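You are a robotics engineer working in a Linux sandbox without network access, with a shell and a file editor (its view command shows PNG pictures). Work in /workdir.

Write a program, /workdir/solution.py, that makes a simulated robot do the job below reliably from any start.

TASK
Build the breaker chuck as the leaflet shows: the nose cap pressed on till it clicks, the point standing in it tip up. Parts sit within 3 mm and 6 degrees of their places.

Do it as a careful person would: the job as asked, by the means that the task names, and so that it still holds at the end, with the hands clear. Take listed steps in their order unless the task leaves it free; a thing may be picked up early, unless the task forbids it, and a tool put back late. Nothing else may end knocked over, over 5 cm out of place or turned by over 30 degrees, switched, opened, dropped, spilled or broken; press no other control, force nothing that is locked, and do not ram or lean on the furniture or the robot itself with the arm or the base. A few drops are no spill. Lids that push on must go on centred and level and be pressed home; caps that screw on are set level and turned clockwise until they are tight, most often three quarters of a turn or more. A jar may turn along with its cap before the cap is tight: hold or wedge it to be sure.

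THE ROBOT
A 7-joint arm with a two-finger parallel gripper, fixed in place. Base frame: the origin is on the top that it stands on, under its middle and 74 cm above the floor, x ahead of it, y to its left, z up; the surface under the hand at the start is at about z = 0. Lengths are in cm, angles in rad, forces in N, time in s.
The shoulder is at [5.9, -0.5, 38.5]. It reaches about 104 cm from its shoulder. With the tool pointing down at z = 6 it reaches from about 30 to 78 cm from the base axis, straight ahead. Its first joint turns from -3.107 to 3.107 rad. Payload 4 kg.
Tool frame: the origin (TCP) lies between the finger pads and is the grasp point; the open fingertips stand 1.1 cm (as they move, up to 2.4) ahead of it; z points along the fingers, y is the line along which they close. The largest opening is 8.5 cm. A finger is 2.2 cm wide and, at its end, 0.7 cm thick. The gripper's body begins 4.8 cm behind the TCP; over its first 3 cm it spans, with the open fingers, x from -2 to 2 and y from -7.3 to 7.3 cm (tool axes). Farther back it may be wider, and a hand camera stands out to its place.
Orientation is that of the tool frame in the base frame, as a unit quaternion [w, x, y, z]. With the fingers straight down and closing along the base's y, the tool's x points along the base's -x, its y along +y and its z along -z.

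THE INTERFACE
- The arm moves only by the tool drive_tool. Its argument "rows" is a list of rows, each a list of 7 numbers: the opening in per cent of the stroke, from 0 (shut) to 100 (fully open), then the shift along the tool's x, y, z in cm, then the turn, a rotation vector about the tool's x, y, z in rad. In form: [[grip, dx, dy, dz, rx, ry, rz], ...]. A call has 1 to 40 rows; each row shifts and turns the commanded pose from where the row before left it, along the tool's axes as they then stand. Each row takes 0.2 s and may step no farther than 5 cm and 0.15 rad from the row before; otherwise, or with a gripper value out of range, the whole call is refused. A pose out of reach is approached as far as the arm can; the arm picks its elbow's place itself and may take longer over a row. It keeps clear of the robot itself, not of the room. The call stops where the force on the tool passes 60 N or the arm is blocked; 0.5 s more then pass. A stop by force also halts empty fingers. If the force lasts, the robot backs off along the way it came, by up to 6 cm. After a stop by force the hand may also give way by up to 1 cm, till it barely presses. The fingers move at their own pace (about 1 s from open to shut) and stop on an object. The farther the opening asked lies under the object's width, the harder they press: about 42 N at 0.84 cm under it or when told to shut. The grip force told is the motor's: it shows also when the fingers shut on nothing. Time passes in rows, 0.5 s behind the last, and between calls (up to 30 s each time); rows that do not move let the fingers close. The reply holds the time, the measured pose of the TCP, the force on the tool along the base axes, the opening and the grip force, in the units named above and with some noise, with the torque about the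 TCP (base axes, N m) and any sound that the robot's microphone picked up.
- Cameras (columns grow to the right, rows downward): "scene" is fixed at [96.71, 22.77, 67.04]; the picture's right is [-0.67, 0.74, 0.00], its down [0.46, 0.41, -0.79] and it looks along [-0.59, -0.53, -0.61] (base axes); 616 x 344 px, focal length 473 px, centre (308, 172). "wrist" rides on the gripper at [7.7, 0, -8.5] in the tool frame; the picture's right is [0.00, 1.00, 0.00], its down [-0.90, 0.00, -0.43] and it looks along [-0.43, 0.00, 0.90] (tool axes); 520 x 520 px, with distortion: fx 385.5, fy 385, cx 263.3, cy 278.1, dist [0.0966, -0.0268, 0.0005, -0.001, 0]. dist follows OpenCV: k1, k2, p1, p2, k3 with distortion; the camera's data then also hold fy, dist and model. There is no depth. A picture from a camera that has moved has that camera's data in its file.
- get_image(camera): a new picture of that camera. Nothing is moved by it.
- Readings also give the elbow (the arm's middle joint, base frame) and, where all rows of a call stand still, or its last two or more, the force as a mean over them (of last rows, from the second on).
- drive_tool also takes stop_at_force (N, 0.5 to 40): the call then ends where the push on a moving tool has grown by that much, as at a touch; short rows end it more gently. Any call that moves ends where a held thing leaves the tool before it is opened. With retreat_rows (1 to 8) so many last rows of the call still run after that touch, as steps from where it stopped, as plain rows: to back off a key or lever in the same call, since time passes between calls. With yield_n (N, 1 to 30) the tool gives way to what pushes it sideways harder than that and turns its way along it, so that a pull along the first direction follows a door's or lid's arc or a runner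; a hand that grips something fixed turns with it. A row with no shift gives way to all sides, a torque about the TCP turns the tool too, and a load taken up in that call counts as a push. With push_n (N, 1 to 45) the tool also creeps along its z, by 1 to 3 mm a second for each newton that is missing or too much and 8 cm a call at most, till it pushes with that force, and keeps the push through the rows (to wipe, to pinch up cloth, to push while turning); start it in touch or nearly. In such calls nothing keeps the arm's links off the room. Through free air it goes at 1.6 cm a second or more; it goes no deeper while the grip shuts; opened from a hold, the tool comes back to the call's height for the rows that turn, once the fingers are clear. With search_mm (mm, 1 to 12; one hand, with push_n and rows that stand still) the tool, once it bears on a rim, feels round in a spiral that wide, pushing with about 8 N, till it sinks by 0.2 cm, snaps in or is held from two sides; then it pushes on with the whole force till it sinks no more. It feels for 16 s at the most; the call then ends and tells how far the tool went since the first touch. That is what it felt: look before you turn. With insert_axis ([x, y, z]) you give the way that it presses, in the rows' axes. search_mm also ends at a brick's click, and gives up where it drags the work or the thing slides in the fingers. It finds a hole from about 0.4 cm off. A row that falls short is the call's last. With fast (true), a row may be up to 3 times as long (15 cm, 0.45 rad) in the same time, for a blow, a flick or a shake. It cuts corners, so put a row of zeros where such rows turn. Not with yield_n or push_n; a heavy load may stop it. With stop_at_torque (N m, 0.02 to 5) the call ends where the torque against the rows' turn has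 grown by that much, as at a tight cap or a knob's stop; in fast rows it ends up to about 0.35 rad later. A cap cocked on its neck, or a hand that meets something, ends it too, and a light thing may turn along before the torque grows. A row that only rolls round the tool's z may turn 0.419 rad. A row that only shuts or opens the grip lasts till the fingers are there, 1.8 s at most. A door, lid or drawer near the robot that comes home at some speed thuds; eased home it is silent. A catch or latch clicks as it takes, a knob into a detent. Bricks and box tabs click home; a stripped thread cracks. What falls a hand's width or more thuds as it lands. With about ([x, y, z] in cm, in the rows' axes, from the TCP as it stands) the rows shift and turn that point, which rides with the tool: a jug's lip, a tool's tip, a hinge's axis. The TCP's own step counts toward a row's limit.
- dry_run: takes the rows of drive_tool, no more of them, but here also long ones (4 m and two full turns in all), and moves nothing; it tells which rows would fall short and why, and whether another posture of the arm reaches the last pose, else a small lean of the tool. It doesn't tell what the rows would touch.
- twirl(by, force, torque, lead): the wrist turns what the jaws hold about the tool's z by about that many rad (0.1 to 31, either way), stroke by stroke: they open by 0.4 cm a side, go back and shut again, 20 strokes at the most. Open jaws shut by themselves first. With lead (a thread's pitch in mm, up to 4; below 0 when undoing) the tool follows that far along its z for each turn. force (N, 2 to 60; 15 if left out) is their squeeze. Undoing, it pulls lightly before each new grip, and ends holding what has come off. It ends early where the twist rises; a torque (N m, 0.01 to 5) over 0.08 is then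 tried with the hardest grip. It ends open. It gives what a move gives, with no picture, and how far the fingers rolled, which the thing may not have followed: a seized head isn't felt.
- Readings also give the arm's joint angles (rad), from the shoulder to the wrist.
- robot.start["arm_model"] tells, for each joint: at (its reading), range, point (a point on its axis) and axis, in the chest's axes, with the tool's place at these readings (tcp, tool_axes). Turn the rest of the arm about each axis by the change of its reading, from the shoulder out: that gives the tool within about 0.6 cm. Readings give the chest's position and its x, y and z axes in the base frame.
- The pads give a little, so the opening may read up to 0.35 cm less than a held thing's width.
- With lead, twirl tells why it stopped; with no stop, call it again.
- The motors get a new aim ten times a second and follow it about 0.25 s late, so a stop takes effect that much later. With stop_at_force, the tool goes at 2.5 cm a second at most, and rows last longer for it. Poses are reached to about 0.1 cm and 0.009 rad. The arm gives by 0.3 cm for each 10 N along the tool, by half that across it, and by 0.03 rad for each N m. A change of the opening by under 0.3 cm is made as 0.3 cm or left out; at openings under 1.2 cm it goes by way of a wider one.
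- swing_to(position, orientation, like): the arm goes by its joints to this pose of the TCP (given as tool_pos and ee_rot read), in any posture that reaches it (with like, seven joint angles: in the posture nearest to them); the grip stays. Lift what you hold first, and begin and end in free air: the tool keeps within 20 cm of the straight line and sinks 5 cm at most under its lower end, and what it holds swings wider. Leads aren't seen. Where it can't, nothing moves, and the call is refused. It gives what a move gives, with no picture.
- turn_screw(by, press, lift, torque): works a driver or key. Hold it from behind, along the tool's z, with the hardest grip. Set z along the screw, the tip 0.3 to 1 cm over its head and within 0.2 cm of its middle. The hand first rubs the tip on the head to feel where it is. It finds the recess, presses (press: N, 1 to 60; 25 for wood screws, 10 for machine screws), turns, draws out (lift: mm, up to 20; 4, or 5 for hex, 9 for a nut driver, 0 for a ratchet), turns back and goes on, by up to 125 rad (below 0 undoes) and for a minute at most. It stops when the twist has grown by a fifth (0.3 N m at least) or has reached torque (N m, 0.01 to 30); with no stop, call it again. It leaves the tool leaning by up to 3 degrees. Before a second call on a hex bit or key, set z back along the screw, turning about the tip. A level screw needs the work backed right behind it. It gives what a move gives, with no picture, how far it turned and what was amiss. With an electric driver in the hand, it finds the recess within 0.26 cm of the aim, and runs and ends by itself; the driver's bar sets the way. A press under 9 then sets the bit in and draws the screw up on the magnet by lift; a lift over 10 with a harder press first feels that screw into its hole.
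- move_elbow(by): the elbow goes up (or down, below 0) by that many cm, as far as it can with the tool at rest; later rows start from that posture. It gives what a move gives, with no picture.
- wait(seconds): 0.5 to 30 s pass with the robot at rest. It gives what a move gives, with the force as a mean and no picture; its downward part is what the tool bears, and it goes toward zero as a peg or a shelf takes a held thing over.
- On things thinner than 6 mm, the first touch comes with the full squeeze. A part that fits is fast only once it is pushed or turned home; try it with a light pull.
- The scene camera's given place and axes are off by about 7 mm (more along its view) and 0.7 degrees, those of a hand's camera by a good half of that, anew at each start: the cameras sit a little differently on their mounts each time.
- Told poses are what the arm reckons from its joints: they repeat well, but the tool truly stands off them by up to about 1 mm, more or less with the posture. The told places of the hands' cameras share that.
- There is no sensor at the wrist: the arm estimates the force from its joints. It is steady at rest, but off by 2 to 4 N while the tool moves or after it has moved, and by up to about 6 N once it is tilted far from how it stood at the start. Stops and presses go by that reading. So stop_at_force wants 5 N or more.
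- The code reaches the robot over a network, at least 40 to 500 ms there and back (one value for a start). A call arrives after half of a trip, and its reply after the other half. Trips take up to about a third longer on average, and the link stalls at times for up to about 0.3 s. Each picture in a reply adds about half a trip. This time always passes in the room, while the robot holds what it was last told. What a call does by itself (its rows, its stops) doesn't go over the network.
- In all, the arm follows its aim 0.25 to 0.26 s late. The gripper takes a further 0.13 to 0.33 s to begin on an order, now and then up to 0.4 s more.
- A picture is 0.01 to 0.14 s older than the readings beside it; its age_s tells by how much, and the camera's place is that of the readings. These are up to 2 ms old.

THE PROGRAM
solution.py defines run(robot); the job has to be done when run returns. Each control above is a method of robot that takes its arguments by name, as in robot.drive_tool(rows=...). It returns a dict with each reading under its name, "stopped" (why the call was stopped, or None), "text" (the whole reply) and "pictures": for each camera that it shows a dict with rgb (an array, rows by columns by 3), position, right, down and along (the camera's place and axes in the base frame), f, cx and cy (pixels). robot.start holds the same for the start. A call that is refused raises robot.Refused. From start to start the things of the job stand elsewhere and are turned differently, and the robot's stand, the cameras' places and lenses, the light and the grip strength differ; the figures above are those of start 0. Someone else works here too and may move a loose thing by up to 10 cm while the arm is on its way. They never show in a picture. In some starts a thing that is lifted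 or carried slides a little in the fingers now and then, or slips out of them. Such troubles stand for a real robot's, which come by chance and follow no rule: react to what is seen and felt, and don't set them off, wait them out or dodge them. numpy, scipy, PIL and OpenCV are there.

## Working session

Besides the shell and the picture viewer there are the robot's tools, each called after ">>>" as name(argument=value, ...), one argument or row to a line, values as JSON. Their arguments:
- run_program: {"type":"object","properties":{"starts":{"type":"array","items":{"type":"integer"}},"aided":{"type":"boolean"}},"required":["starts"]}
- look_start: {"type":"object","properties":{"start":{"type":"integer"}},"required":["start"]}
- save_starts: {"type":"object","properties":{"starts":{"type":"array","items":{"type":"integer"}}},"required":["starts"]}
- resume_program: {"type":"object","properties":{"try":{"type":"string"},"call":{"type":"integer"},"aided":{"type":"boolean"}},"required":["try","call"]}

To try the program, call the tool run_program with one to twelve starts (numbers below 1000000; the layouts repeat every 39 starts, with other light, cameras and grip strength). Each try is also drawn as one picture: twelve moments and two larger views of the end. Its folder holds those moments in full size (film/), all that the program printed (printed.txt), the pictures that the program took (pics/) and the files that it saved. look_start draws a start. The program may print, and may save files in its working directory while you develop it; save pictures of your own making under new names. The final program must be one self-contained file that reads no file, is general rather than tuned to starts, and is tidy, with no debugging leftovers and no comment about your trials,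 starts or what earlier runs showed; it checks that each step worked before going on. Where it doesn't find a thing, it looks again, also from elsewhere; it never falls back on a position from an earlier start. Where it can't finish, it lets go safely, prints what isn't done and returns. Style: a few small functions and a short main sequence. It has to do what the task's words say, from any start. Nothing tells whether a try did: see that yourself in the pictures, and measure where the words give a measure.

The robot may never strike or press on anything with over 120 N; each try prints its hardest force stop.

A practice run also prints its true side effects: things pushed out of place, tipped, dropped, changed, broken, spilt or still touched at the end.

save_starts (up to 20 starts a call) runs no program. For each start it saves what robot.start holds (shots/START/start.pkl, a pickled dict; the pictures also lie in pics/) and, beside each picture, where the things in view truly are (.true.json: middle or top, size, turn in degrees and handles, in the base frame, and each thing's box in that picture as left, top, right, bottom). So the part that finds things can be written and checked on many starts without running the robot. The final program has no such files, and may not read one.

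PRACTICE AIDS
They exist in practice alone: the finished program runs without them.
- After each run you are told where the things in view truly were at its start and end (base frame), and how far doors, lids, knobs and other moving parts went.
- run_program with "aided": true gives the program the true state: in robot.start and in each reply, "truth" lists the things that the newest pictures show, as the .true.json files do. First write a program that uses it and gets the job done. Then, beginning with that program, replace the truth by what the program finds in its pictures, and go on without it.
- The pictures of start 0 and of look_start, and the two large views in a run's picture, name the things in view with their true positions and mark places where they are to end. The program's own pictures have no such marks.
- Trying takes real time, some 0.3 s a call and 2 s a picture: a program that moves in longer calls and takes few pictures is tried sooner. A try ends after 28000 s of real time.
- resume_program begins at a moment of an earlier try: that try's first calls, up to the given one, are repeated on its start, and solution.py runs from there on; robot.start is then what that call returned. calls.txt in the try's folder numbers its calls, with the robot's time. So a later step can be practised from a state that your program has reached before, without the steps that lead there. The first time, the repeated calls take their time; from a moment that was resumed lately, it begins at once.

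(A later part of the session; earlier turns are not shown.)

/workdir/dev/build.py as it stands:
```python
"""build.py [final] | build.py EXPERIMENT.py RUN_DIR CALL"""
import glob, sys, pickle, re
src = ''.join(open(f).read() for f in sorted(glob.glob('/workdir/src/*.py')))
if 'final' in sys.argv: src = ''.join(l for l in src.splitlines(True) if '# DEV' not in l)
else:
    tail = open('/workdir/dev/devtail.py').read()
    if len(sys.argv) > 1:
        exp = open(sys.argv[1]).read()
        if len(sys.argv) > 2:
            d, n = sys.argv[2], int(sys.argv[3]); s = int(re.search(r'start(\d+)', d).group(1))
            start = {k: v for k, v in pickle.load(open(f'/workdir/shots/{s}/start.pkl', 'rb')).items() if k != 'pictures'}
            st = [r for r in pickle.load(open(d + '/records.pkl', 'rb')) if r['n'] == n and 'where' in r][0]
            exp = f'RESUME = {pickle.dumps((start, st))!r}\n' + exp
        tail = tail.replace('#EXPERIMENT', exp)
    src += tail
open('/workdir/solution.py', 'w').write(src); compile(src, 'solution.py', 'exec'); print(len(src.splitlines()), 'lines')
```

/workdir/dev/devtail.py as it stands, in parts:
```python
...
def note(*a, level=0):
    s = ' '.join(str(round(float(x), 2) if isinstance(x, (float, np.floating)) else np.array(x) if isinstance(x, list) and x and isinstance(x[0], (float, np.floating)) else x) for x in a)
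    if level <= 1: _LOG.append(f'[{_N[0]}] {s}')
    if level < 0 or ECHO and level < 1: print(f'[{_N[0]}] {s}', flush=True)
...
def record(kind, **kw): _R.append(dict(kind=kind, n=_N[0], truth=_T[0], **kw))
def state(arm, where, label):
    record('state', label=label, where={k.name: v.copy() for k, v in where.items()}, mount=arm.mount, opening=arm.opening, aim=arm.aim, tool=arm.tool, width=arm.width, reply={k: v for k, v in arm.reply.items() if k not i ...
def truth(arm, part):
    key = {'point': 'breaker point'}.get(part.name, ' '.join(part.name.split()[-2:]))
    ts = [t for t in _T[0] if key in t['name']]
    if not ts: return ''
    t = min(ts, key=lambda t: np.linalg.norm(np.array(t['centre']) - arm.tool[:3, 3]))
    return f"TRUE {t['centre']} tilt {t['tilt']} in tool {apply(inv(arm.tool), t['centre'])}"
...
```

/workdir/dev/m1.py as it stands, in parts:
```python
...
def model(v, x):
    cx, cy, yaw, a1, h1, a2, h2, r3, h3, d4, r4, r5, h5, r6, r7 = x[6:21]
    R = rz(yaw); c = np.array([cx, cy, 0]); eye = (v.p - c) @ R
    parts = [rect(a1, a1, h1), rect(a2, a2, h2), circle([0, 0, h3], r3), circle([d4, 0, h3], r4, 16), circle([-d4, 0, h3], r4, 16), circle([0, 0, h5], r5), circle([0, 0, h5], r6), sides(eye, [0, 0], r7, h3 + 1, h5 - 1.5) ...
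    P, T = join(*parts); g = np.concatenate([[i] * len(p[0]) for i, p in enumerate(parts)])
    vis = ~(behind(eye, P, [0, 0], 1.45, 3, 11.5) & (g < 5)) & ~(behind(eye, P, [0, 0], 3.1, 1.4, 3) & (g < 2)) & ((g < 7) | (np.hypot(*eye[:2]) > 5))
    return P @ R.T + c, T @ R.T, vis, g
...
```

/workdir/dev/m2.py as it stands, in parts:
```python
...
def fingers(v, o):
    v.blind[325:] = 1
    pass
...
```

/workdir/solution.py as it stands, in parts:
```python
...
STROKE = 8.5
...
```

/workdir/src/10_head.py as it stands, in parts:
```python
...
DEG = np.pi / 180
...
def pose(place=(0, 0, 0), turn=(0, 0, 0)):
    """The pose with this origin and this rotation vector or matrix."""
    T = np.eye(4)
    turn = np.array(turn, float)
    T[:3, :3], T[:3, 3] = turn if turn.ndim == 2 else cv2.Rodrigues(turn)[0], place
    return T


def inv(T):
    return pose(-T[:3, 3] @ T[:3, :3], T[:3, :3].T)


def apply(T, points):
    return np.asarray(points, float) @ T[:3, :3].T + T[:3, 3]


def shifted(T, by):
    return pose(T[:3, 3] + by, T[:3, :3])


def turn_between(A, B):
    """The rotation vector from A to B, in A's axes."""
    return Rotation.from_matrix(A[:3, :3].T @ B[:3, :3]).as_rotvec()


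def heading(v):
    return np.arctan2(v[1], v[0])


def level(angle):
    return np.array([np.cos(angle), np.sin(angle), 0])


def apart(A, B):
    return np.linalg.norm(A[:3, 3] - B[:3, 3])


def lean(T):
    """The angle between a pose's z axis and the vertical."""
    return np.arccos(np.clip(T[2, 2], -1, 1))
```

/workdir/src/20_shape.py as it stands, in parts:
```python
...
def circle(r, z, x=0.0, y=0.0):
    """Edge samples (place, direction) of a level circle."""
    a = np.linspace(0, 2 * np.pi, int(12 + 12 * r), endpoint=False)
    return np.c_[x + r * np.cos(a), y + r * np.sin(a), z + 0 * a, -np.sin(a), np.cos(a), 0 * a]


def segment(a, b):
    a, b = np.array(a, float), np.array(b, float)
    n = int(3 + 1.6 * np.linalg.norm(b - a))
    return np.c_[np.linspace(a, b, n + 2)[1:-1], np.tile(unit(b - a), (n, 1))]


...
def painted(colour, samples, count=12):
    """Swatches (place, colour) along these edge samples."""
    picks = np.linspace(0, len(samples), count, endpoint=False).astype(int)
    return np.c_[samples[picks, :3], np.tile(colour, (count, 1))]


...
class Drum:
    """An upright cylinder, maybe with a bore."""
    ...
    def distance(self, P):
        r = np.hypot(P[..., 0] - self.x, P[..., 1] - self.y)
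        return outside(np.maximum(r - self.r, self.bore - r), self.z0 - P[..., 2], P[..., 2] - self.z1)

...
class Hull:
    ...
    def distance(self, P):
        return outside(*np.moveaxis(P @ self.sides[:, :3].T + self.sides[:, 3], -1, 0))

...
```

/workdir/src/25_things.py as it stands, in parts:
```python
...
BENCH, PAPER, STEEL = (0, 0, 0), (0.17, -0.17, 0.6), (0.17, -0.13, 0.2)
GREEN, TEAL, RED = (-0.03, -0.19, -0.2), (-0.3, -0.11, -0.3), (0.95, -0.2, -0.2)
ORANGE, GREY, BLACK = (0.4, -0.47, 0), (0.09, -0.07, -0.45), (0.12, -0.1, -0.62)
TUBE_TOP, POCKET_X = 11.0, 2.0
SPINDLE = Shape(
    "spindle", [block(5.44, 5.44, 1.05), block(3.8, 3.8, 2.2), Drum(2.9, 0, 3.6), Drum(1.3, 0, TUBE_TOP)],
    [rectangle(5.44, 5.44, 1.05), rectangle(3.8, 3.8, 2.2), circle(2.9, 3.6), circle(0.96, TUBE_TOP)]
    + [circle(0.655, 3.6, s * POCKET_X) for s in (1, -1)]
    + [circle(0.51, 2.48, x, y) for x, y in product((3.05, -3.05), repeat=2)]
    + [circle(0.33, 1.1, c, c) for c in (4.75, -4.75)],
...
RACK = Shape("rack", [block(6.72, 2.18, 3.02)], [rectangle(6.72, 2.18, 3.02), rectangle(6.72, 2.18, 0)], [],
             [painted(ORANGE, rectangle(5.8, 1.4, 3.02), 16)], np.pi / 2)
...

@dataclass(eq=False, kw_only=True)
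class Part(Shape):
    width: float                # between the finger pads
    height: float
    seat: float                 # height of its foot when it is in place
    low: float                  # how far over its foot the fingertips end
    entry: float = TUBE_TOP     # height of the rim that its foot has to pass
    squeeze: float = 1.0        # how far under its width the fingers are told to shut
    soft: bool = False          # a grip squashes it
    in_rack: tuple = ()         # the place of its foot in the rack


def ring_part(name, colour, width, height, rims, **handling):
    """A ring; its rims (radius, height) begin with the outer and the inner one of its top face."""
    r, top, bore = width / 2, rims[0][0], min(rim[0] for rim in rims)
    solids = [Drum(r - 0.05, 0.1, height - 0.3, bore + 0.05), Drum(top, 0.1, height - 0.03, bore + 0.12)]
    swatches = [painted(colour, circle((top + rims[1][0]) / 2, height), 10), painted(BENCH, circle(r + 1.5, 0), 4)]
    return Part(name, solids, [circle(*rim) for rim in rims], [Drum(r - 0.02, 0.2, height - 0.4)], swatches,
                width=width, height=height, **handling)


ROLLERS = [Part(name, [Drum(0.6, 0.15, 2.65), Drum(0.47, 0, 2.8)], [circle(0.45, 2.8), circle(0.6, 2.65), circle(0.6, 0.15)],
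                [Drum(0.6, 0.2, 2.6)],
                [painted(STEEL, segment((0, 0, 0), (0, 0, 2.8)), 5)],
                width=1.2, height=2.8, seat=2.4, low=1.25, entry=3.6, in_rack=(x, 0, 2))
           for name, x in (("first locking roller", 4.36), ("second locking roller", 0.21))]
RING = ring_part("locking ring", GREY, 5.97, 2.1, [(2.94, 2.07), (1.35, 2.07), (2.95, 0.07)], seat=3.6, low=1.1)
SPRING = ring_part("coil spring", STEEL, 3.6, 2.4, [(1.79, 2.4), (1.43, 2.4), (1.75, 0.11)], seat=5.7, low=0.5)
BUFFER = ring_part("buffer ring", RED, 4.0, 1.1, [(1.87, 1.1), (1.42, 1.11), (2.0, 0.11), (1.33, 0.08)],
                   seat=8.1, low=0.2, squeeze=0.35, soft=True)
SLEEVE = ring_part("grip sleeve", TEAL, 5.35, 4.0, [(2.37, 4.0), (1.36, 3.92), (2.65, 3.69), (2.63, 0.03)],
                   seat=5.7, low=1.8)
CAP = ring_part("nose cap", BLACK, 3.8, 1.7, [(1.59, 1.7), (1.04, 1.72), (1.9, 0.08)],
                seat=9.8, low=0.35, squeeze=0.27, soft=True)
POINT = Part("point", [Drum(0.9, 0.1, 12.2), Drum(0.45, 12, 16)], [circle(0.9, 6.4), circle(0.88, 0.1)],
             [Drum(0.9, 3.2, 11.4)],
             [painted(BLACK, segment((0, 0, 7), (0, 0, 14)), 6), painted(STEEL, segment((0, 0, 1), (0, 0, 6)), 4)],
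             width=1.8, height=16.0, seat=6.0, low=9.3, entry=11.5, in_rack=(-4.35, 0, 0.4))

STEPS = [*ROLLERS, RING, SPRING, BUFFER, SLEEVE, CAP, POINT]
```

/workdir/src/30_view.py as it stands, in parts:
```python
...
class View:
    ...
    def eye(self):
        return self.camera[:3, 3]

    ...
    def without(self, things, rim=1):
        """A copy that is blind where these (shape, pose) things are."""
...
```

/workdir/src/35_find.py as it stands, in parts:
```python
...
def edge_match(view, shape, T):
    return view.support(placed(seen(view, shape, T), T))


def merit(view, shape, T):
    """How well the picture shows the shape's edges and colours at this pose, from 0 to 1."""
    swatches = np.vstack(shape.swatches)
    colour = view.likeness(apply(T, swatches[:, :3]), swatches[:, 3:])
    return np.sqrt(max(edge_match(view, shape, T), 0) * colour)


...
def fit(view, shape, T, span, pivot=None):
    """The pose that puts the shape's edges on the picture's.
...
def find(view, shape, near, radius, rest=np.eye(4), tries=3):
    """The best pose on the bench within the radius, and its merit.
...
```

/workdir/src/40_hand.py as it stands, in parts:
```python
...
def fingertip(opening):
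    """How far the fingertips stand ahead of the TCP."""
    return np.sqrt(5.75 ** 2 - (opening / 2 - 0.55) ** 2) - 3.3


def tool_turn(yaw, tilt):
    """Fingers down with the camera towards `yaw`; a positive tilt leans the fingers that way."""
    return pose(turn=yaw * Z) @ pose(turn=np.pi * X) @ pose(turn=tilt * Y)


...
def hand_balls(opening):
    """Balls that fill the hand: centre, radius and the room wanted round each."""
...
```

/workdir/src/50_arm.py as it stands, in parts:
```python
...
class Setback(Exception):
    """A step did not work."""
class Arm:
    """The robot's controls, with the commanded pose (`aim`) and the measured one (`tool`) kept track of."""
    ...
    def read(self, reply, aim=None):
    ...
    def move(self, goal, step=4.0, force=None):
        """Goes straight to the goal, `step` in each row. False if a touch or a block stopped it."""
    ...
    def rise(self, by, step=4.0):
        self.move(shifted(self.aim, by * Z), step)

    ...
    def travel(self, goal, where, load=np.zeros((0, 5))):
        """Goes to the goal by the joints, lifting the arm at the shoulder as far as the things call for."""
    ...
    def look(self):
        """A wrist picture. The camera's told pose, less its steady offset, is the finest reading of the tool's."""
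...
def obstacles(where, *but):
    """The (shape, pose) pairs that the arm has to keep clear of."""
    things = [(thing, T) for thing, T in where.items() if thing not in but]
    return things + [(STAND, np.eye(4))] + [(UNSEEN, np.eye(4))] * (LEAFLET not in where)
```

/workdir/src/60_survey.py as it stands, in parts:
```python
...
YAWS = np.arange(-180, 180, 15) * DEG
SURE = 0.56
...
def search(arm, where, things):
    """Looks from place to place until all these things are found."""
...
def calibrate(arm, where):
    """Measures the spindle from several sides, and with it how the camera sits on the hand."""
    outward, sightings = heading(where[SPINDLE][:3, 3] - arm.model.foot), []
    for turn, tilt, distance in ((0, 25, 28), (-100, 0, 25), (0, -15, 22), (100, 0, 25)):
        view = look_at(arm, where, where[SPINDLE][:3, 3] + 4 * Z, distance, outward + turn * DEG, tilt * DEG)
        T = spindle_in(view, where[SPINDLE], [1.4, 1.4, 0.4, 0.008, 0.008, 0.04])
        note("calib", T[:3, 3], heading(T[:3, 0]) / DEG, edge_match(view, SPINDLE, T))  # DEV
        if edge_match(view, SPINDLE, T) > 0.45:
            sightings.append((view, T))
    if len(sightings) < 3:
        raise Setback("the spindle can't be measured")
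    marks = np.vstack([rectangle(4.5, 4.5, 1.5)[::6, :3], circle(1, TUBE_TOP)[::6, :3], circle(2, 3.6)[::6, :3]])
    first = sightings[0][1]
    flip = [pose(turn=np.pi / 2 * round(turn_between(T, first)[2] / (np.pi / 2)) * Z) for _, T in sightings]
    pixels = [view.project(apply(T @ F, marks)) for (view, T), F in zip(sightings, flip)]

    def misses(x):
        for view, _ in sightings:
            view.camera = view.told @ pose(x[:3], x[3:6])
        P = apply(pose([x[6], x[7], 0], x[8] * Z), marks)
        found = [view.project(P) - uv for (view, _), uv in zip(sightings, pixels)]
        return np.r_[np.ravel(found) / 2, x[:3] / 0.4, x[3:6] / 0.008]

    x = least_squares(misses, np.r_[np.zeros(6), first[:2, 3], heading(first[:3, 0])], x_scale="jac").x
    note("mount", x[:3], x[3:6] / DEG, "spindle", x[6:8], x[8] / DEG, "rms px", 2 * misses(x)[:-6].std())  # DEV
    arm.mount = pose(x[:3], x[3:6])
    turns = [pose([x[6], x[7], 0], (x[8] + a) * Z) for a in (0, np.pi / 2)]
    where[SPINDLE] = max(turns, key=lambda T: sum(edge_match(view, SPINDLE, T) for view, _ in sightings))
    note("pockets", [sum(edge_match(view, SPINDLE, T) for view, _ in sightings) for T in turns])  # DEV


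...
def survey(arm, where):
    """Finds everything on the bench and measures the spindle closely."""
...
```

```bash
cd /workdir && python - <<'EOF'
p='/workdir/src/25_things.py'; s=open(p).read()
a=s.index("@dataclass(eq=False, kw_only=True)\nclass Part")
s=s[:a]+'''@dataclass
class Grip:
    """A way to hold an upright part."""
    width: float                # between the finger pads
    low: float                  # how far over its foot the fingertips end
    tilts: tuple = (12, 0, 24, 36, 44, 52, 60, -12, -24, -36)      # of the tool in degrees, the best first
    squeeze: float = 1.0        # how far under the width the fingers are told to shut
    spare: float = 2.0          # how far over the width they open
    offset: float = 0.0         # of the TCP from the part's axis, along the line of closing


@dataclass(eq=False, kw_only=True)
class Part(Shape):
    width: float
    height: float
    grips: list                 # the first puts it in; the last carries it from afar
    seat: float                 # height of its foot when it is in place
    drop: float = 0.0           # how far over that it is let go
    entry: float = TUBE_TOP     # height of the rim that its foot has to pass
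    in_rack: tuple = ()         # the place of its foot in the rack


def ring_part(name, colour, width, height, rims, **handling):
    """A ring; its rims (radius, height) begin with the outer and the inner one of its top face."""
    r, top, bore = width / 2, rims[0][0], min(rim[0] for rim in rims)
    solids = [Drum(r - 0.05, 0.1, height - 0.3, bore + 0.05), Drum(top, 0.1, height - 0.03, bore + 0.12)]
    swatches = [painted(colour, circle((top + rims[1][0]) / 2, height), 10), painted(BENCH, circle(r + 1.5, 0), 4)]
    return Part(name, solids, [circle(*rim) for rim in rims], [Drum(r - 0.02, 0.2, height - 0.4)], swatches,
                width=width, height=height, **handling)


ROLLERS = [Part(name, [Drum(0.6, 0.15, 2.65), Drum(0.47, 0, 2.8)],
                [circle(0.45, 2.8), circle(0.6, 2.65), circle(0.6, 0.15)], [Drum(0.6, 0.2, 2.6)],
                [painted(STEEL, segment((0, 0, 0), (0, 0, 2.8)), 5)], width=1.2, height=2.8,
                grips=[Grip(1.2, 1.25, (-15, -12, -20, -25, -30, -35))], seat=2.4, entry=3.6, in_rack=(x, 0, 2))
           for name, x in (("first locking roller", 4.36), ("second locking roller", 0.21))]
RING = ring_part("locking ring", GREY, 5.97, 2.1, [(2.94, 2.07), (1.35, 2.07), (2.95, 0.07)],
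                 grips=[Grip(5.97, 1.1)], seat=3.6)
SPRING = ring_part("coil spring", STEEL, 3.6, 2.4, [(1.79, 2.4), (1.43, 2.4), (1.75, 0.11)],
                   grips=[Grip(3.6, 0.5)], seat=5.7)
BUFFER = ring_part("buffer ring", RED, 4.0, 1.1, [(1.87, 1.1), (1.42, 1.11), (2.0, 0.11), (1.33, 0.08)],
                   grips=[Grip(1.1, 0.5, (0,), spare=1.0, offset=1.45), Grip(4.0, 0.15, squeeze=0.8)],
                   seat=8.1, drop=2.45)
SLEEVE = ring_part("grip sleeve", TEAL, 5.35, 4.0, [(2.37, 4.0), (1.36, 3.92), (2.65, 3.69), (2.63, 0.03)],
                   grips=[Grip(5.35, 1.8)], seat=5.7)
CAP = ring_part("nose cap", BLACK, 3.8, 1.7, [(1.59, 1.7), (1.04, 1.72), (1.9, 0.08)],
                grips=[Grip(3.8, 0.3, squeeze=0.27)], seat=9.8, drop=0.2)
POINT = Part("point", [Drum(0.9, 0.1, 12.2), Drum(0.45, 12, 16)], [circle(0.9, 6.4), circle(0.88, 0.1)],
             [Drum(0.9, 3.2, 11.4)],
             [painted(BLACK, segment((0, 0, 7), (0, 0, 14)), 6), painted(STEEL, segment((0, 0, 1), (0, 0, 6)), 4)],
             width=1.8, height=16.0, grips=[Grip(1.8, 9.3)], seat=6.0, entry=11.5, in_rack=(-4.35, 0, 0.4))

STEPS = [*ROLLERS, RING, SPRING, BUFFER, SLEEVE, CAP, POINT]
'''
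open(p,'w').write(s)

p='/workdir/src/60_survey.py'; s=open(p).read()
s=s.replace("sightings.append((view, T))","sightings.append((view, T, arm.tool))")
s=s.replace("for _, T in sightings]","for _, T, _ in sightings]").replace("for (view, T), F in zip","for (view, T, _), F in zip")
s=s.replace('''        for view, _ in sightings:
            view.camera = view.told @ pose(x[:3], x[3:6])''','''        for view, _, tool in sightings:
            view.camera = tool @ CAMERA @ pose(x[:3], x[3:6])''')
s=s.replace("for (view, _), uv in","for (view, _, _), uv in").replace("for view, _ in sightings","for view, _, _ in sightings")
s=s.replace("arm.mount = pose(x[:3], x[3:6])","arm.mount = CAMERA @ pose(x[:3], x[3:6])")
open(p,'w').write(s)
EOF
cat > src/70_job.py <<'EOF'


# ---------------------------------------------------------------- taking a part

ABOVE = 8.0     # height from which the hand looks at a part before it takes it


def grasp_pose(part, grip, yaw, tilt):
    """The tool's pose in the part's frame. A roller is held by the pads' inner edge, to spare room at the tube."""
    corner = 1.1 * (np.cos(tilt) + abs(np.sin(tilt)))
    pad = (grip.low + corner) * Z + (corner - 0.5) * (part in ROLLERS) * level(yaw)
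    return pose(pad) @ tool_turn(yaw, tilt) @ pose([0, grip.offset, 1.1 - fingertip(grip.width)])


def load_balls(part, hold):
    """Balls that fill the held part, like those of the hand."""
    n = int(np.ceil(part.height / part.width))
    centres = apply(hold, np.outer((np.arange(n) + 0.5) * part.height / n, Z))
    return np.c_[centres, np.tile([np.hypot(part.width, part.height / n) / 2, 3], (n, 1))]


def seats(arm, where, part):
    """The poses that the part may have in the chuck, its x axis towards the camera, and a cost for each."""
    if part not in ROLLERS:
        return [(where[SPINDLE] @ pose(part.seat * Z, a * Z), 0) for a in YAWS]
    pockets = [where[SPINDLE] @ pose(turn=a * Z) @ pose([POCKET_X, 0, part.seat]) for a in (0, np.pi)]
    pockets.sort(key=lambda T: -np.linalg.norm(T[:3, 3] - arm.model.foot))
    taken = [where[other] for other in ROLLERS if other is not part and other in where]
    return [(T, 10 * i) for i, T in enumerate(pockets) if all(apart(T, other) > 2 for other in taken)]


def best_seat(arm, where, part, hold):
    """The seat that the hand reaches best when the part has this pose in it, and its cost."""
    options, grip = seats(arm, where, part), part.grips[0]
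    tools = np.array([T @ inv(hold) for T, _ in options])
    top = part.entry - part.seat
    rises = [part.drop + 0.3 * (part is BUFFER), top + 1, top + 5]
    cost = arm.model.cost(tools, rises, hand_balls(grip.width + 0.6), obstacles(where, part))
    cost += [extra for _, extra in options]
    return options[cost.argmin()][0], cost.min()


def plan_grasp(arm, where, part, grip):
    """The best tool pose for this grip and the part's pose in the hand; None if it is out of reach."""
    plans = []
    for tilt in np.array(grip.tilts) * DEG:
        hold = inv(grasp_pose(part, grip, 0, tilt))
        tools = np.array([where[part] @ grasp_pose(part, grip, a, tilt) for a in YAWS])
        cost = arm.model.cost(tools, [0, 3, ABOVE], hand_balls(grip.width + grip.spare), obstacles(where, part))
        if part in ROLLERS:
            cost += 5 * (1 - np.abs(tools[:, :3, 1] @ where[RACK][:3, 1]))
        if np.isfinite(cost.min()) and grip is part.grips[0]:
            cost += best_seat(arm, where, part, hold)[1]
        if np.isfinite(cost.min()):
            total = cost.min() + (2 if tilt > 0 else 6) * abs(tilt - grip.tilts[0] * DEG)
            plans.append((total, tools[cost.argmin()], hold, tilt))
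    if plans:
        best = min(plans, key=lambda plan: plan[0])
        note("plan", part.name, where[part][:3, 3], "cost", best[0], "tilt", best[3] / DEG, "yaw", heading(-np.cross(best[1][:3, 1], Z)) / DEG)  # DEV
        return best[1:3]


def locate(where, part, view):
    """Measures the part anew in a close picture; forgets it if it isn't there."""
    racked = [p for p in STEPS if p.in_rack and p in where and apart(where[p], where[RACK] @ pose(p.in_rack)) < 0.1]
    if part in racked:
        where[RACK] = fit(view.without([(p, where[p]) for p in racked]), RACK, where[RACK], [1.2, 1.2, 0, 0, 0, 0.06])
        where.update({p: where[RACK] @ pose(p.in_rack) for p in racked})
        note("rack", where[RACK][:3, 3], edge_match(view, RACK, where[RACK]), "part", edge_match(view, part, where[part]), merit(view, part, where[part]))  # DEV
    else:
        clear = view.without([(other, T) for other, T in where.items() if other is not part])
        T, quality = find(clear, part, where.pop(part)[:3, 3], 13)
        note("close", part.name, quality, T[:3, 3])  # DEV
        if quality > SURE - 0.05:
            where[part] = T


def take(arm, where, part):
    """Grips the part and lifts it. Returns the grip and the part's pose in the hand."""
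    for _ in range(4):
        if part not in where:
            search(arm, where, [part])
        plans = ((grip, plan_grasp(arm, where, part, grip)) for grip in part.grips)
        grip, (tool, hold) = next((p for p in plans if p[1]), (None, (None, None)))
        if grip is None:
            raise Setback(f"the {part.name} is out of reach")
        arm.grip(min(grip.width + grip.spare, STROKE))
        arm.travel(shifted(tool, ABOVE * Z), where)
        before = where[part]
        locate(where, part, arm.look())
        if part in where and apart(where[part], before) < 0.8:
            break
    else:
        raise Setback(f"the {part.name} can't be pinned down")
    tool = shifted(tool, where[part][:3, 3] - before[:3, 3])
    arm.move(shifted(tool, (ABOVE - 1) * Z))
    reached = arm.move(shifted(tool, 1.5 * Z), 0.5, force=10) and arm.move(tool, 0.25, force=8)
    if not reached and arm.tool[2, 3] > tool[2, 3] + 0.2:
        arm.rise(ABOVE)
        raise Setback(f"the fingers met something at the {part.name}")
    arm.grip(grip.width - grip.squeeze)
    note("gripped", arm.width, arm.reply["grip_force"], "off", (inv(tool) @ arm.tool)[:3, 3])  # DEV
    with suppress(Setback): in_hand(arm, part, grip, hold, arm.look())  # DEV
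    arm.rise(3, 0.6)
    arm.rise(ABOVE - 3, 2)
    del where[part]
    return grip, in_hand(arm, part, grip, hold, arm.look())


def in_hand(arm, part, grip, hold, view):
    """The part's pose in the hand as the picture shows it; rubber is flattened by the fingers."""
    flat = min(arm.width / part.width, 1) if part in (BUFFER, CAP) and not grip.offset else 1
    shape = replace(part, edges=[edge * np.tile([1, flat, 1], 2) for edge in part.edges])
    T, y = arm.tool @ hold, arm.tool[:3, 1]
    pivot = pose(apply(arm.tool, (fingertip(grip.width) - 1.1) * Z), np.c_[np.cross(y, T[:3, 2]), y, T[:3, 2]])
    pivot = pose(pivot[:3, 3], Rotation.from_matrix(pivot[:3, :3]).as_matrix())
    roll = 0.04 if grip.offset else 0.003
    still = fit(view, shape, T, [0.12, 0.06, 0.05, roll, 0.008 + roll, 0], pivot)
    slid = fit(view, shape, T, [0.3, 0.06, 0.9, roll, 0.2, 0], pivot)
    matches = [edge_match(view, shape, P) for P in (still, slid)]
    record("hand", part=part.name, hold=hold, tool=arm.tool, mount=arm.mount, width=arm.width, still=still, slid=slid)  # DEV
    d = [inv(pivot) @ P @ inv(T) @ pivot for P in (still, slid)]  # DEV
    note("in hand", *[x for D in d for x in (D[:3, 3], turn_between(np.eye(4), D)[1] / DEG)], np.array(matches), "w", arm.width, arm.reply["grip_force"], truth(arm, part), "SLID" * int(matches[1] > matches[0] + 0.2))  # DEV
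    if max(matches) < 0.2 or arm.width < grip.width - max(0.3, (grip.squeeze < 1) * 2):
        raise Setback(f"the {part.name} isn't in the hand")
    return inv(arm.tool) @ (slid if matches[1] > matches[0] + 0.2 else still)


def set_down(arm, where, part, grip, hold):
    """Stands the held part on a free and handy spot of the bench."""
    spots = [arm.model.foot + r * level(a * DEG) for r in (45, 52, 59, 66) for a in range(-90, 91, 6)]
    room = np.min([shape.distance(apply(inv(T), np.array(spots) + Z)) for shape, T in obstacles(where, part)], 0)
    far = np.linalg.norm(np.array(spots) - where[SPINDLE][:3, 3], axis=1)
    order = np.argsort(far + 5 * np.maximum(12 - room, 0))[:6]
    places = np.array([pose(spots[i], a * Z) for i in order for a in YAWS])
    cost = arm.model.cost(places @ inv(hold), [0.2, 3, ABOVE], hand_balls(grip.width + grip.spare), obstacles(where))
    place = places[(cost + np.arange(len(cost)) // len(YAWS) * 0.2).argmin()]
    note("set down", place[:3, 3], cost.min())  # DEV
    arm.travel(shifted(place @ inv(hold), 6 * Z), where, load_balls(part, hold))
    hold = in_hand(arm, part, grip, hold, arm.look())
    arm.move(shifted(place @ inv(hold), Z), 1.0)
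    arm.move(shifted(place @ inv(hold), -0.05 * Z), 0.15, force=6)
    arm.grip(grip.width + grip.spare)
    arm.rise(ABOVE + part.height - grip.low, 2)
    where[part] = place


# ---------------------------------------------------------------- putting it in

def refit_spindle(view, where, hidden):
    """The spindle's pose as the arm reckons in its present posture."""
    clear = view.without(hidden + [(t, T) for t, T in where.items() if t in STEPS], rim=3)
    T = fit(clear, SPINDLE, where[SPINDLE], [0.1, 0.1, 0.05, 0.002, 0.002, 0.002])
    record("spindle", T=T, S=where[SPINDLE])  # DEV
    note("spindle", T[:3, 3] - where[SPINDLE][:3, 3], edge_match(clear, SPINDLE, T))  # DEV
    return T


def line_up(arm, where, part, hold, seat):
    """Brings the held part just over its rim. Returns its pose in the hand and the tool's pose at the seat."""
    over = (part.entry - part.seat + 0.6) * Z
    for _ in range(3):
        arm.move(shifted(seat @ inv(hold), over), 1.0, force=10)
        view = arm.look()
        hold = in_hand(arm, part, part.grips[0], hold, view)
        spindle = refit_spindle(view, where, [(part, arm.tool @ hold)])
        place = apply(spindle @ inv(where[SPINDLE]), seat[:3, 3] + over) - over
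        tool = pose(place, seat[:3, :3]) @ inv(hold)
        note("line up", (tool @ hold)[:3, 3] + over - (arm.tool @ hold)[:3, 3], "aim off", arm.tool[:3, 3] - arm.aim[:3, 3], turn_between(arm.aim, arm.tool) / DEG)  # DEV
        if apart(shifted(tool, over), arm.aim) < 0.35:
            break
    arm.move(shifted(tool, over), 0.2)
    return hold, tool


def push_home(arm, tool):
    """Goes down to the tool pose unless something bears. Returns how far above it the tool stands."""
    for force in (7, 10):
        through = arm.move(shifted(tool, -0.1 * Z), 0.2, force=force)
        note("push", arm.tool[:3, 3] - tool[:3, 3], arm.force, arm.width, through)  # DEV
        if through or arm.tool[2, 3] - tool[2, 3] < 0.15:
            break
    return arm.tool[2, 3] - tool[2, 3]


def put_in(arm, where, part, hold):
    grip = part.grips[0]
    seat, cost = best_seat(arm, where, part, hold)
    if not np.isfinite(cost):
        raise Setback(f"the {part.name}'s place is out of reach")
    over = (part.entry - part.seat + 0.6) * Z
    aside, height = (seat[:3, 0], 9.5) if part in ROLLERS else (0 * X, 3.5)
    arm.travel(shifted(seat @ inv(hold), over + aside + height * Z), where, load_balls(part, hold))
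    hold = in_hand(arm, part, grip, hold, arm.look())
    if part in ROLLERS:
        arm.move(shifted(seat @ inv(hold), over + aside + Z), force=12)
    for _ in range(3):
        hold, tool = line_up(arm, where, part, hold, seat)
        if push_home(arm, shifted(tool, part.drop * Z)) < 0.3:
            break
    else:
        raise Setback(f"the {part.name} doesn't go in")
    arm.look(); note("at release", truth(arm, part))  # DEV
    arm.grip(grip.width + 0.75 * grip.spare)
    where[part] = seat
    arm.move(shifted(arm.aim, 2 * Z + 0.7 * aside), 0.7)
    arm.rise(max(TUBE_TOP + 1, part.seat + part.height) + 3 - arm.aim[2, 3] + fingertip(arm.width))


def press(arm, where, part, opening, force):
    """Presses on the part's top with the fingertips. Returns the height of its foot under that push."""
    top = where[SPINDLE][:3, 3] + (part.seat + part.height + fingertip(opening)) * Z
    tools = np.array([pose(top) @ tool_turn(a, 0) for a in YAWS])
    cost = arm.model.cost(tools, [0, 6], hand_balls(opening), obstacles(where, SPINDLE, *STEPS))
    tool = tools[(cost + [np.linalg.norm(turn_between(arm.aim, T)) for T in tools]).argmin()]
    arm.grip(opening)
    clear = TUBE_TOP + 0.5 - part.seat
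    arm.travel(shifted(tool, (clear + 2) * Z), where)
    arm.move(shifted(tool, clear * Z))
    arm.move(shifted(tool, -1.0 * Z), 0.12, force=force)
    foot = part.seat + arm.tool[2, 3] - tool[2, 3]
    note("press", foot, arm.force, arm.width, arm.sounds, truth(arm, part))  # DEV
    arm.move(shifted(tool, (clear + 3) * Z), 1.0)
    return foot


def check(arm, where, part):
    view = arm.look()
    T = fit(view, part, where[part], [0.1, 0.1, 0.15, 0.01, 0.01, 0])
    record("check", part=part.name, where={k.name: v for k, v in where.items()}, tool=arm.tool, mount=arm.mount, width=arm.width)  # DEV
    note("check", part.name, T[:3, 3] - where[part][:3, 3], lean(T) / DEG, edge_match(view, part, T), merit(view, part, T), truth(arm, part), level=0)  # DEV


def run(robot):
    arm, where = Arm(robot), {}
    survey(arm, where)
    for part in STEPS:
        for _ in range(4):
            state(arm, where, part.name)  # DEV
            try:
                grip, hold = take(arm, where, part)
                if grip is not part.grips[0]:
                    set_down(arm, where, part, grip, hold)
                    continue
                put_in(arm, where, part, hold)
                break
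            except Setback as why:
                note("SETBACK", why, truth(arm, part), level=-1)  # DEV
                state(arm, where, "setback " + part.name)  # DEV
                if arm.reply["grip_force"] > 12 and arm.width > part.grips[0].width - 0.3:
                    return
                if "hand" in str(why) or "met" in str(why):
                    where.pop(part, None)
                else:
                    return
        else:
            return
        if part is CAP:
            check(arm, where, part)
            press(arm, where, part, 2.0, 22)
        check(arm, where, part)
EOF
python dev/build.py
```

```text
1135 lines
```

>>> run_program(
  starts=[0,1,3,4,5,6,7,8,16,20],
  aided=true,
)

```text
start 0: the program ran to its end; ended at 405 s after 228 calls; force stops 0; side effects: none; picture: runs/012_start0/film.png
truly, at the start (base frame, cm): locking roller middle [69.7, -20.6, 3.4], turned -171.0 degrees; locking roller middle [65.5, -21.3, 3.4], turned -171.0 degrees; locking ring middle [48.7, -32.3, 1.1], turned -19.0 degrees; coil spring middle [18.8, -28.6, 1.2], turned -153.0 degrees; buffer ring middle [28.8, -37.9, 0.6], turned -36.0 degrees; grip sleeve middle [27.1, -14.5, 2.0], turned -75.0 degrees; short breaker point middle [74.2, -19.9, 8.4], turned -171.0 degrees; rubber nose cap middle [29.3, -28.2, 0.9], turned -6.0 degrees; chuck leaflet middle [55.5, -51.1, 13.3], turned -171.0 degrees
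truly, at the end (base frame, cm): locking ring middle [50.5, -19.6, 4.7], turned 80.0 degrees; grip sleeve middle [50.5, -19.6, 7.7], turned -66.0 degrees; short breaker point middle [50.5, -19.6, 14.0], turned -171.0 degrees; rubber nose cap middle [50.5, -19.6, 10.7], turned -86.0 degrees; chuck leaflet middle [55.5, -51.1, 13.3], turned -171.0 degrees
calls 228 cpu 30

start 1: the program ran to its end; ended at 389 s after 215 calls; force stops 0; side effects: none; picture: runs/012_start1/film.png
truly, at the start (base frame, cm): locking roller middle [25.3, 30.6, 3.4], turned 9.0 degrees; locking roller middle [29.5, 31.3, 3.4], turned 9.0 degrees; locking ring middle [36.6, 13.0, 1.1], turned -38.0 degrees; coil spring middle [69.7, 33.9, 1.2], turned -152.0 degrees; buffer ring middle [69.7, 26.7, 0.6], turned 113.0 degrees; grip sleeve middle [58.0, 32.4, 2.0], turned -114.0 degrees; short breaker point middle [20.8, 29.9, 8.4], turned 9.0 degrees; rubber nose cap middle [27.0, 37.7, 0.9], turned 9.0 degrees; chuck leaflet middle [34.6, 57.3, 13.3], turned 14.0 degrees
truly, at the end (base frame, cm): locking ring middle [44.5, 29.6, 4.7], turned 44.0 degrees; grip sleeve middle [44.4, 29.6, 7.7], turned -150.0 degrees; short breaker point middle [44.5, 29.6, 14.0], turned -143.0 degrees; rubber nose cap middle [44.5, 29.6, 10.7], turned 93.0 degrees; chuck leaflet middle [34.6, 57.3, 13.3], turned 14.0 degrees
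calls 215 cpu 28

start 3: the program ran to its end; ended at 69 s after 28 calls; force stops 0; side effects: none; picture: runs/012_start3/film.png
truly, at the start (base frame, cm): locking roller middle [35.3, 35.6, 3.4], turned 9.0 degrees; locking roller middle [39.5, 36.3, 3.4], turned 9.0 degrees; locking ring middle [67.3, 34.9, 1.1], turned -68.0 degrees; coil spring middle [76.5, 33.4, 1.2], turned -7.0 degrees; buffer ring middle [58.1, 45.3, 0.6], turned 127.0 degrees; grip sleeve middle [82.7, 45.4, 2.0], turned -116.0 degrees; short breaker point middle [30.8, 34.9, 8.4], turned 9.0 degrees; rubber nose cap middle [23.9, 38.4, 0.9], turned 180.0 degrees; chuck leaflet middle [43.4, 63.3, 13.3], turned 2.0 degrees
truly, at the end (base frame, cm): locking roller middle [35.3, 35.6, 3.4], turned 9.0 degrees; locking roller middle [51.6, 41.9, 0.6], turned 0.0 degrees; locking ring middle [67.3, 34.9, 1.1], turned -68.0 degrees; coil spring middle [76.5, 33.4, 1.2], turned -7.0 degrees; buffer ring middle [58.1, 45.3, 0.6], turned 127.0 degrees; grip sleeve middle [82.7, 45.4, 2.0], turned -116.0 degrees; short breaker point middle [30.8, 34.9, 8.4], turned 9.0 degrees; rubber nose cap middle [23.9, 38.4, 0.9], turned 180.0 degrees; chuck leaflet middle [43.4, 63.3, 13.3], turned 2.0 degrees
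[28] SETBACK the arm was stopped on its way TRUE [51.6, 41.9, 0.6] tilt 90 in tool [ 2.44 -3.24 20.91]
calls 28 cpu 10

start 4: the program ran to its end; ended at 109 s after 52 calls; force stops 0; side effects: none; picture: runs/012_start4/film.png
truly, at the start (base frame, cm): locking roller middle [36.0, 7.3, 3.4], turned -36.0 degrees; locking roller middle [39.4, 4.8, 3.4], turned -36.0 degrees; locking ring middle [77.2, -26.2, 1.1], turned 35.0 degrees; coil spring middle [63.9, -4.3, 1.2], turned 151.0 degrees; buffer ring middle [39.7, -19.9, 0.6], turned 159.0 degrees; grip sleeve middle [54.5, 5.1, 2.0], turned 127.0 degrees; short breaker point middle [32.3, 10.0, 8.4], turned -36.0 degrees; rubber nose cap middle [33.4, -2.8, 0.9], turned 5.0 degrees; chuck leaflet middle [69.2, 16.1, 13.3], turned -42.0 degrees
truly, at the end (base frame, cm): locking roller middle [39.7, 0.7, 0.6], turned 57.0 degrees; locking roller middle [50.5, -8.2, 3.8], turned -51.0 degrees; locking ring middle [77.2, -26.2, 1.1], turned 35.0 degrees; coil spring middle [63.9, -4.3, 1.2], turned 151.0 degrees; buffer ring middle [39.7, -19.9, 0.6], turned 159.0 degrees; grip sleeve middle [54.5, 5.1, 2.0], turned 127.0 degrees; short breaker point middle [32.3, 10.0, 8.4], turned -36.0 degrees; rubber nose cap middle [33.4, -2.8, 0.9], turned 5.0 degrees; chuck leaflet middle [69.2, 16.1, 13.3], turned -42.0 degrees
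[52] SETBACK the arm was stopped on its way TRUE [39.7, 0.7, 0.6] tilt 90 in tool [ 2.62  0.68 13.39]
calls 52 cpu 12

start 5: the program ran to its end; ended at 393 s after 230 calls; force stops 0; side effects: none; picture: runs/012_start5/film.png
truly, at the start (base frame, cm): locking roller middle [40.3, 30.6, 3.4], turned 9.0 degrees; locking roller middle [44.5, 31.3, 3.4], turned 9.0 degrees; locking ring middle [52.7, 39.9, 1.1], turned -30.0 degrees; coil spring middle [52.4, 19.8, 1.2], turned 119.0 degrees; buffer ring middle [63.7, 40.5, 0.6], turned 156.0 degrees; grip sleeve middle [70.2, 13.6, 2.0], turned -154.0 degrees; short breaker point middle [35.8, 29.9, 8.4], turned 9.0 degrees; rubber nose cap middle [43.1, 38.0, 0.9], turned 21.0 degrees; chuck leaflet middle [51.2, 55.4, 13.3], turned -1.0 degrees
truly, at the end (base frame, cm): locking ring middle [59.6, 29.7, 4.7], turned -51.0 degrees; grip sleeve middle [59.5, 29.7, 7.7], turned -146.0 degrees; short breaker point middle [59.5, 29.6, 14.0], turned 39.0 degrees; rubber nose cap middle [59.5, 29.6, 10.7], turned -44.0 degrees; chuck leaflet middle [51.2, 55.4, 13.3], turned -1.0 degrees
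[101] SETBACK the coil spring isn't in the hand TRUE [45.7, 24.3, 1.2] tilt 0 in tool [-11.36  -2.66   3.87]
calls 230 cpu 33

start 6: the program ran to its end; ended at 445 s after 228 calls; force stops 0; side effects: none; picture: runs/012_start6/film.png
truly, at the start (base frame, cm): locking roller middle [69.7, -20.6, 3.4], turned -171.0 degrees; locking roller middle [65.5, -21.3, 3.4], turned -171.0 degrees; locking ring middle [43.3, -32.0, 1.1], turned -4.0 degrees; coil spring middle [45.8, -9.6, 1.2], turned 141.0 degrees; buffer ring middle [22.5, -41.0, 0.6], turned -57.0 degrees; grip sleeve middle [25.0, -24.7, 2.0], turned -76.0 degrees; short breaker point middle [74.2, -19.9, 8.4], turned -171.0 degrees; rubber nose cap middle [86.5, -11.9, 0.9], turned 5.0 degrees
truly, at the end (base frame, cm): locking ring middle [50.4, -19.6, 4.7], turned 5.0 degrees; grip sleeve middle [50.4, -19.6, 7.7], turned 113.0 degrees; short breaker point middle [50.5, -19.6, 14.0], turned -169.0 degrees; rubber nose cap middle [50.5, -19.6, 10.7], turned 74.0 degrees; chuck leaflet middle [53.0, -50.7, 13.3], turned -174.0 degrees
calls 228 cpu 32

start 7: the program ran to its end; ended at 405 s after 239 calls; force stops 0; side effects: none; picture: runs/012_start7/film.png
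truly, at the start (base frame, cm): locking roller middle [56.8, 41.8, 3.4], turned -126.0 degrees; locking roller middle [54.3, 38.4, 3.4], turned -126.0 degrees; locking ring middle [47.0, 16.9, 1.1], turned -122.0 degrees; coil spring middle [36.5, 2.8, 1.2], turned -84.0 degrees; buffer ring middle [55.7, 27.2, 0.6], turned 129.0 degrees; grip sleeve middle [26.1, 29.5, 2.0], turned 90.0 degrees; short breaker point middle [59.5, 45.5, 8.4], turned -126.0 degrees; rubber nose cap middle [48.0, 46.8, 0.9], turned -69.0 degrees; chuck leaflet middle [64.2, 7.8, 13.3], turned -129.0 degrees
truly, at the end (base frame, cm): locking ring middle [42.5, 29.0, 4.7], turned 53.0 degrees; grip sleeve middle [42.5, 28.9, 7.7], turned -75.0 degrees; short breaker point middle [42.5, 28.9, 14.0], turned -126.0 degrees; rubber nose cap middle [42.5, 28.9, 10.7], turned -45.0 degrees; chuck leaflet middle [64.2, 7.8, 13.3], turned -129.0 degrees
[162] SETBACK the grip sleeve isn't in the hand TRUE [29.1, 22.8, 2.0] tilt 0 in tool [-6.42 -5.58  8.91]
calls 239 cpu 36

start 8: the program ran to its end; ended at 82 s after 38 calls; force stops 0; side effects: none; picture: runs/012_start8/film.png
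truly, at the start (base frame, cm): locking roller middle [36.0, 14.4, 3.4], turned -36.0 degrees; locking roller middle [39.4, 11.9, 3.4], turned -36.0 degrees; locking ring middle [63.3, -7.5, 1.1], turned 93.0 degrees; coil spring middle [54.0, -15.2, 1.2], turned -111.0 degrees; buffer ring middle [70.7, -13.3, 0.6], turned -28.0 degrees; grip sleeve middle [45.0, -11.3, 2.0], turned -16.0 degrees; short breaker point middle [32.3, 17.1, 8.4], turned -36.0 degrees; rubber nose cap middle [38.6, 0.8, 0.9], turned 123.0 degrees
truly, at the end (base frame, cm): locking roller middle [36.0, 14.4, 3.4], turned -36.0 degrees; locking roller middle [39.4, 11.9, 3.4], turned -36.0 degrees; locking ring middle [63.3, -7.5, 1.1], turned 93.0 degrees; coil spring middle [54.0, -15.2, 1.2], turned -111.0 degrees; buffer ring middle [70.7, -13.3, 0.6], turned -28.0 degrees; grip sleeve middle [45.0, -11.3, 2.0], turned -16.0 degrees; short breaker point middle [32.3, 17.0, 8.4], turned -39.0 degrees; rubber nose cap middle [38.6, 0.8, 0.9], turned 123.0 degrees
[22] SETBACK the fingers met something at the first locking roller TRUE [36.0, 14.4, 3.4] tilt 0 in tool [ 1.02  0.88 19.33]
[37] SETBACK not found: first locking roller TRUE [39.4, 11.9, 3.4] tilt 0 in tool [-50.92 -20.51  21.21]
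calls 37 cpu 12

start 16: the program ran to its end; ended at 196 s after 116 calls; force stops 0; side effects: ch spring is still touched; picture: runs/012_start16/film.png
truly, at the start (base frame, cm): locking ring middle [55.8, 39.6, 1.1], turned -18.0 degrees; coil spring middle [58.1, 21.1, 1.2], turned -61.0 degrees; buffer ring middle [76.2, 41.7, 0.6], turned -7.0 degrees; grip sleeve middle [64.5, 40.1, 2.0], turned -167.0 degrees; short breaker point middle [25.8, 29.9, 8.4], turned 9.0 degrees; rubber nose cap middle [70.2, 21.1, 0.9], turned -150.0 degrees; chuck leaflet middle [44.1, 58.8, 13.3], turned 11.0 degrees; circuit board middle [-15.4, 33.5, 0.7], turned 12.0 degrees
truly, at the end (base frame, cm): locking ring middle [49.6, 29.6, 4.7], turned -52.0 degrees; coil spring middle [52.1, 16.0, 11.3], turned -46.0 degrees; buffer ring middle [76.2, 41.7, 0.6], turned -7.0 degrees; grip sleeve middle [64.5, 40.1, 2.0], turned -167.0 degrees; short breaker point middle [25.8, 29.9, 8.4], turned 9.0 degrees; rubber nose cap middle [70.2, 21.1, 0.9], turned -150.0 degrees; chuck leaflet middle [44.1, 58.8, 13.3], turned 11.0 degrees
[76] SETBACK the locking ring isn't in the hand TRUE [51.3, 43.0, 1.1] tilt 0 in tool [-4.05 -5.24  9.48]
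[115] SETBACK the arm can't swing there TRUE [52.1, 16.0, 11.3] tilt 19 in tool [-0.45  0.03  2.05]
calls 115 cpu 20

start 20: the program ran to its end; ended at 374 s after 199 calls; force stops 0; side effects: none; picture: runs/012_start20/film.png
truly, at the start (base frame, cm): locking roller middle [40.3, 25.6, 3.4], turned 9.0 degrees; locking roller middle [44.5, 26.3, 3.4], turned 9.0 degrees; locking ring middle [72.5, 18.9, 1.1], turned 18.0 degrees; coil spring middle [70.3, 31.5, 1.2], turned -172.0 degrees; buffer ring middle [78.3, 35.9, 0.6], turned 70.0 degrees; grip sleeve middle [61.6, 39.0, 2.0], turned 89.0 degrees; short breaker point middle [35.8, 24.9, 8.4], turned 9.0 degrees; rubber nose cap middle [48.8, 36.5, 0.9], turned 13.0 degrees
truly, at the end (base frame, cm): locking ring middle [59.5, 24.6, 4.7], turned 30.0 degrees; buffer ring middle [59.5, 24.6, 8.7], turned 160.0 degrees; grip sleeve middle [59.4, 24.6, 7.7], turned 83.0 degrees; short breaker point middle [35.8, 24.9, 8.4], turned 9.0 degrees; rubber nose cap middle [52.1, 34.3, 0.9], turned 2.0 degrees; chuck leaflet middle [55.4, 56.0, 13.3], turned 8.0 degrees
[199] SETBACK the arm was stopped on its way TRUE [52.1, 34.3, 0.9] tilt 0 in tool [-4.28 -2.15 14.98]
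calls 199 cpu 28
```

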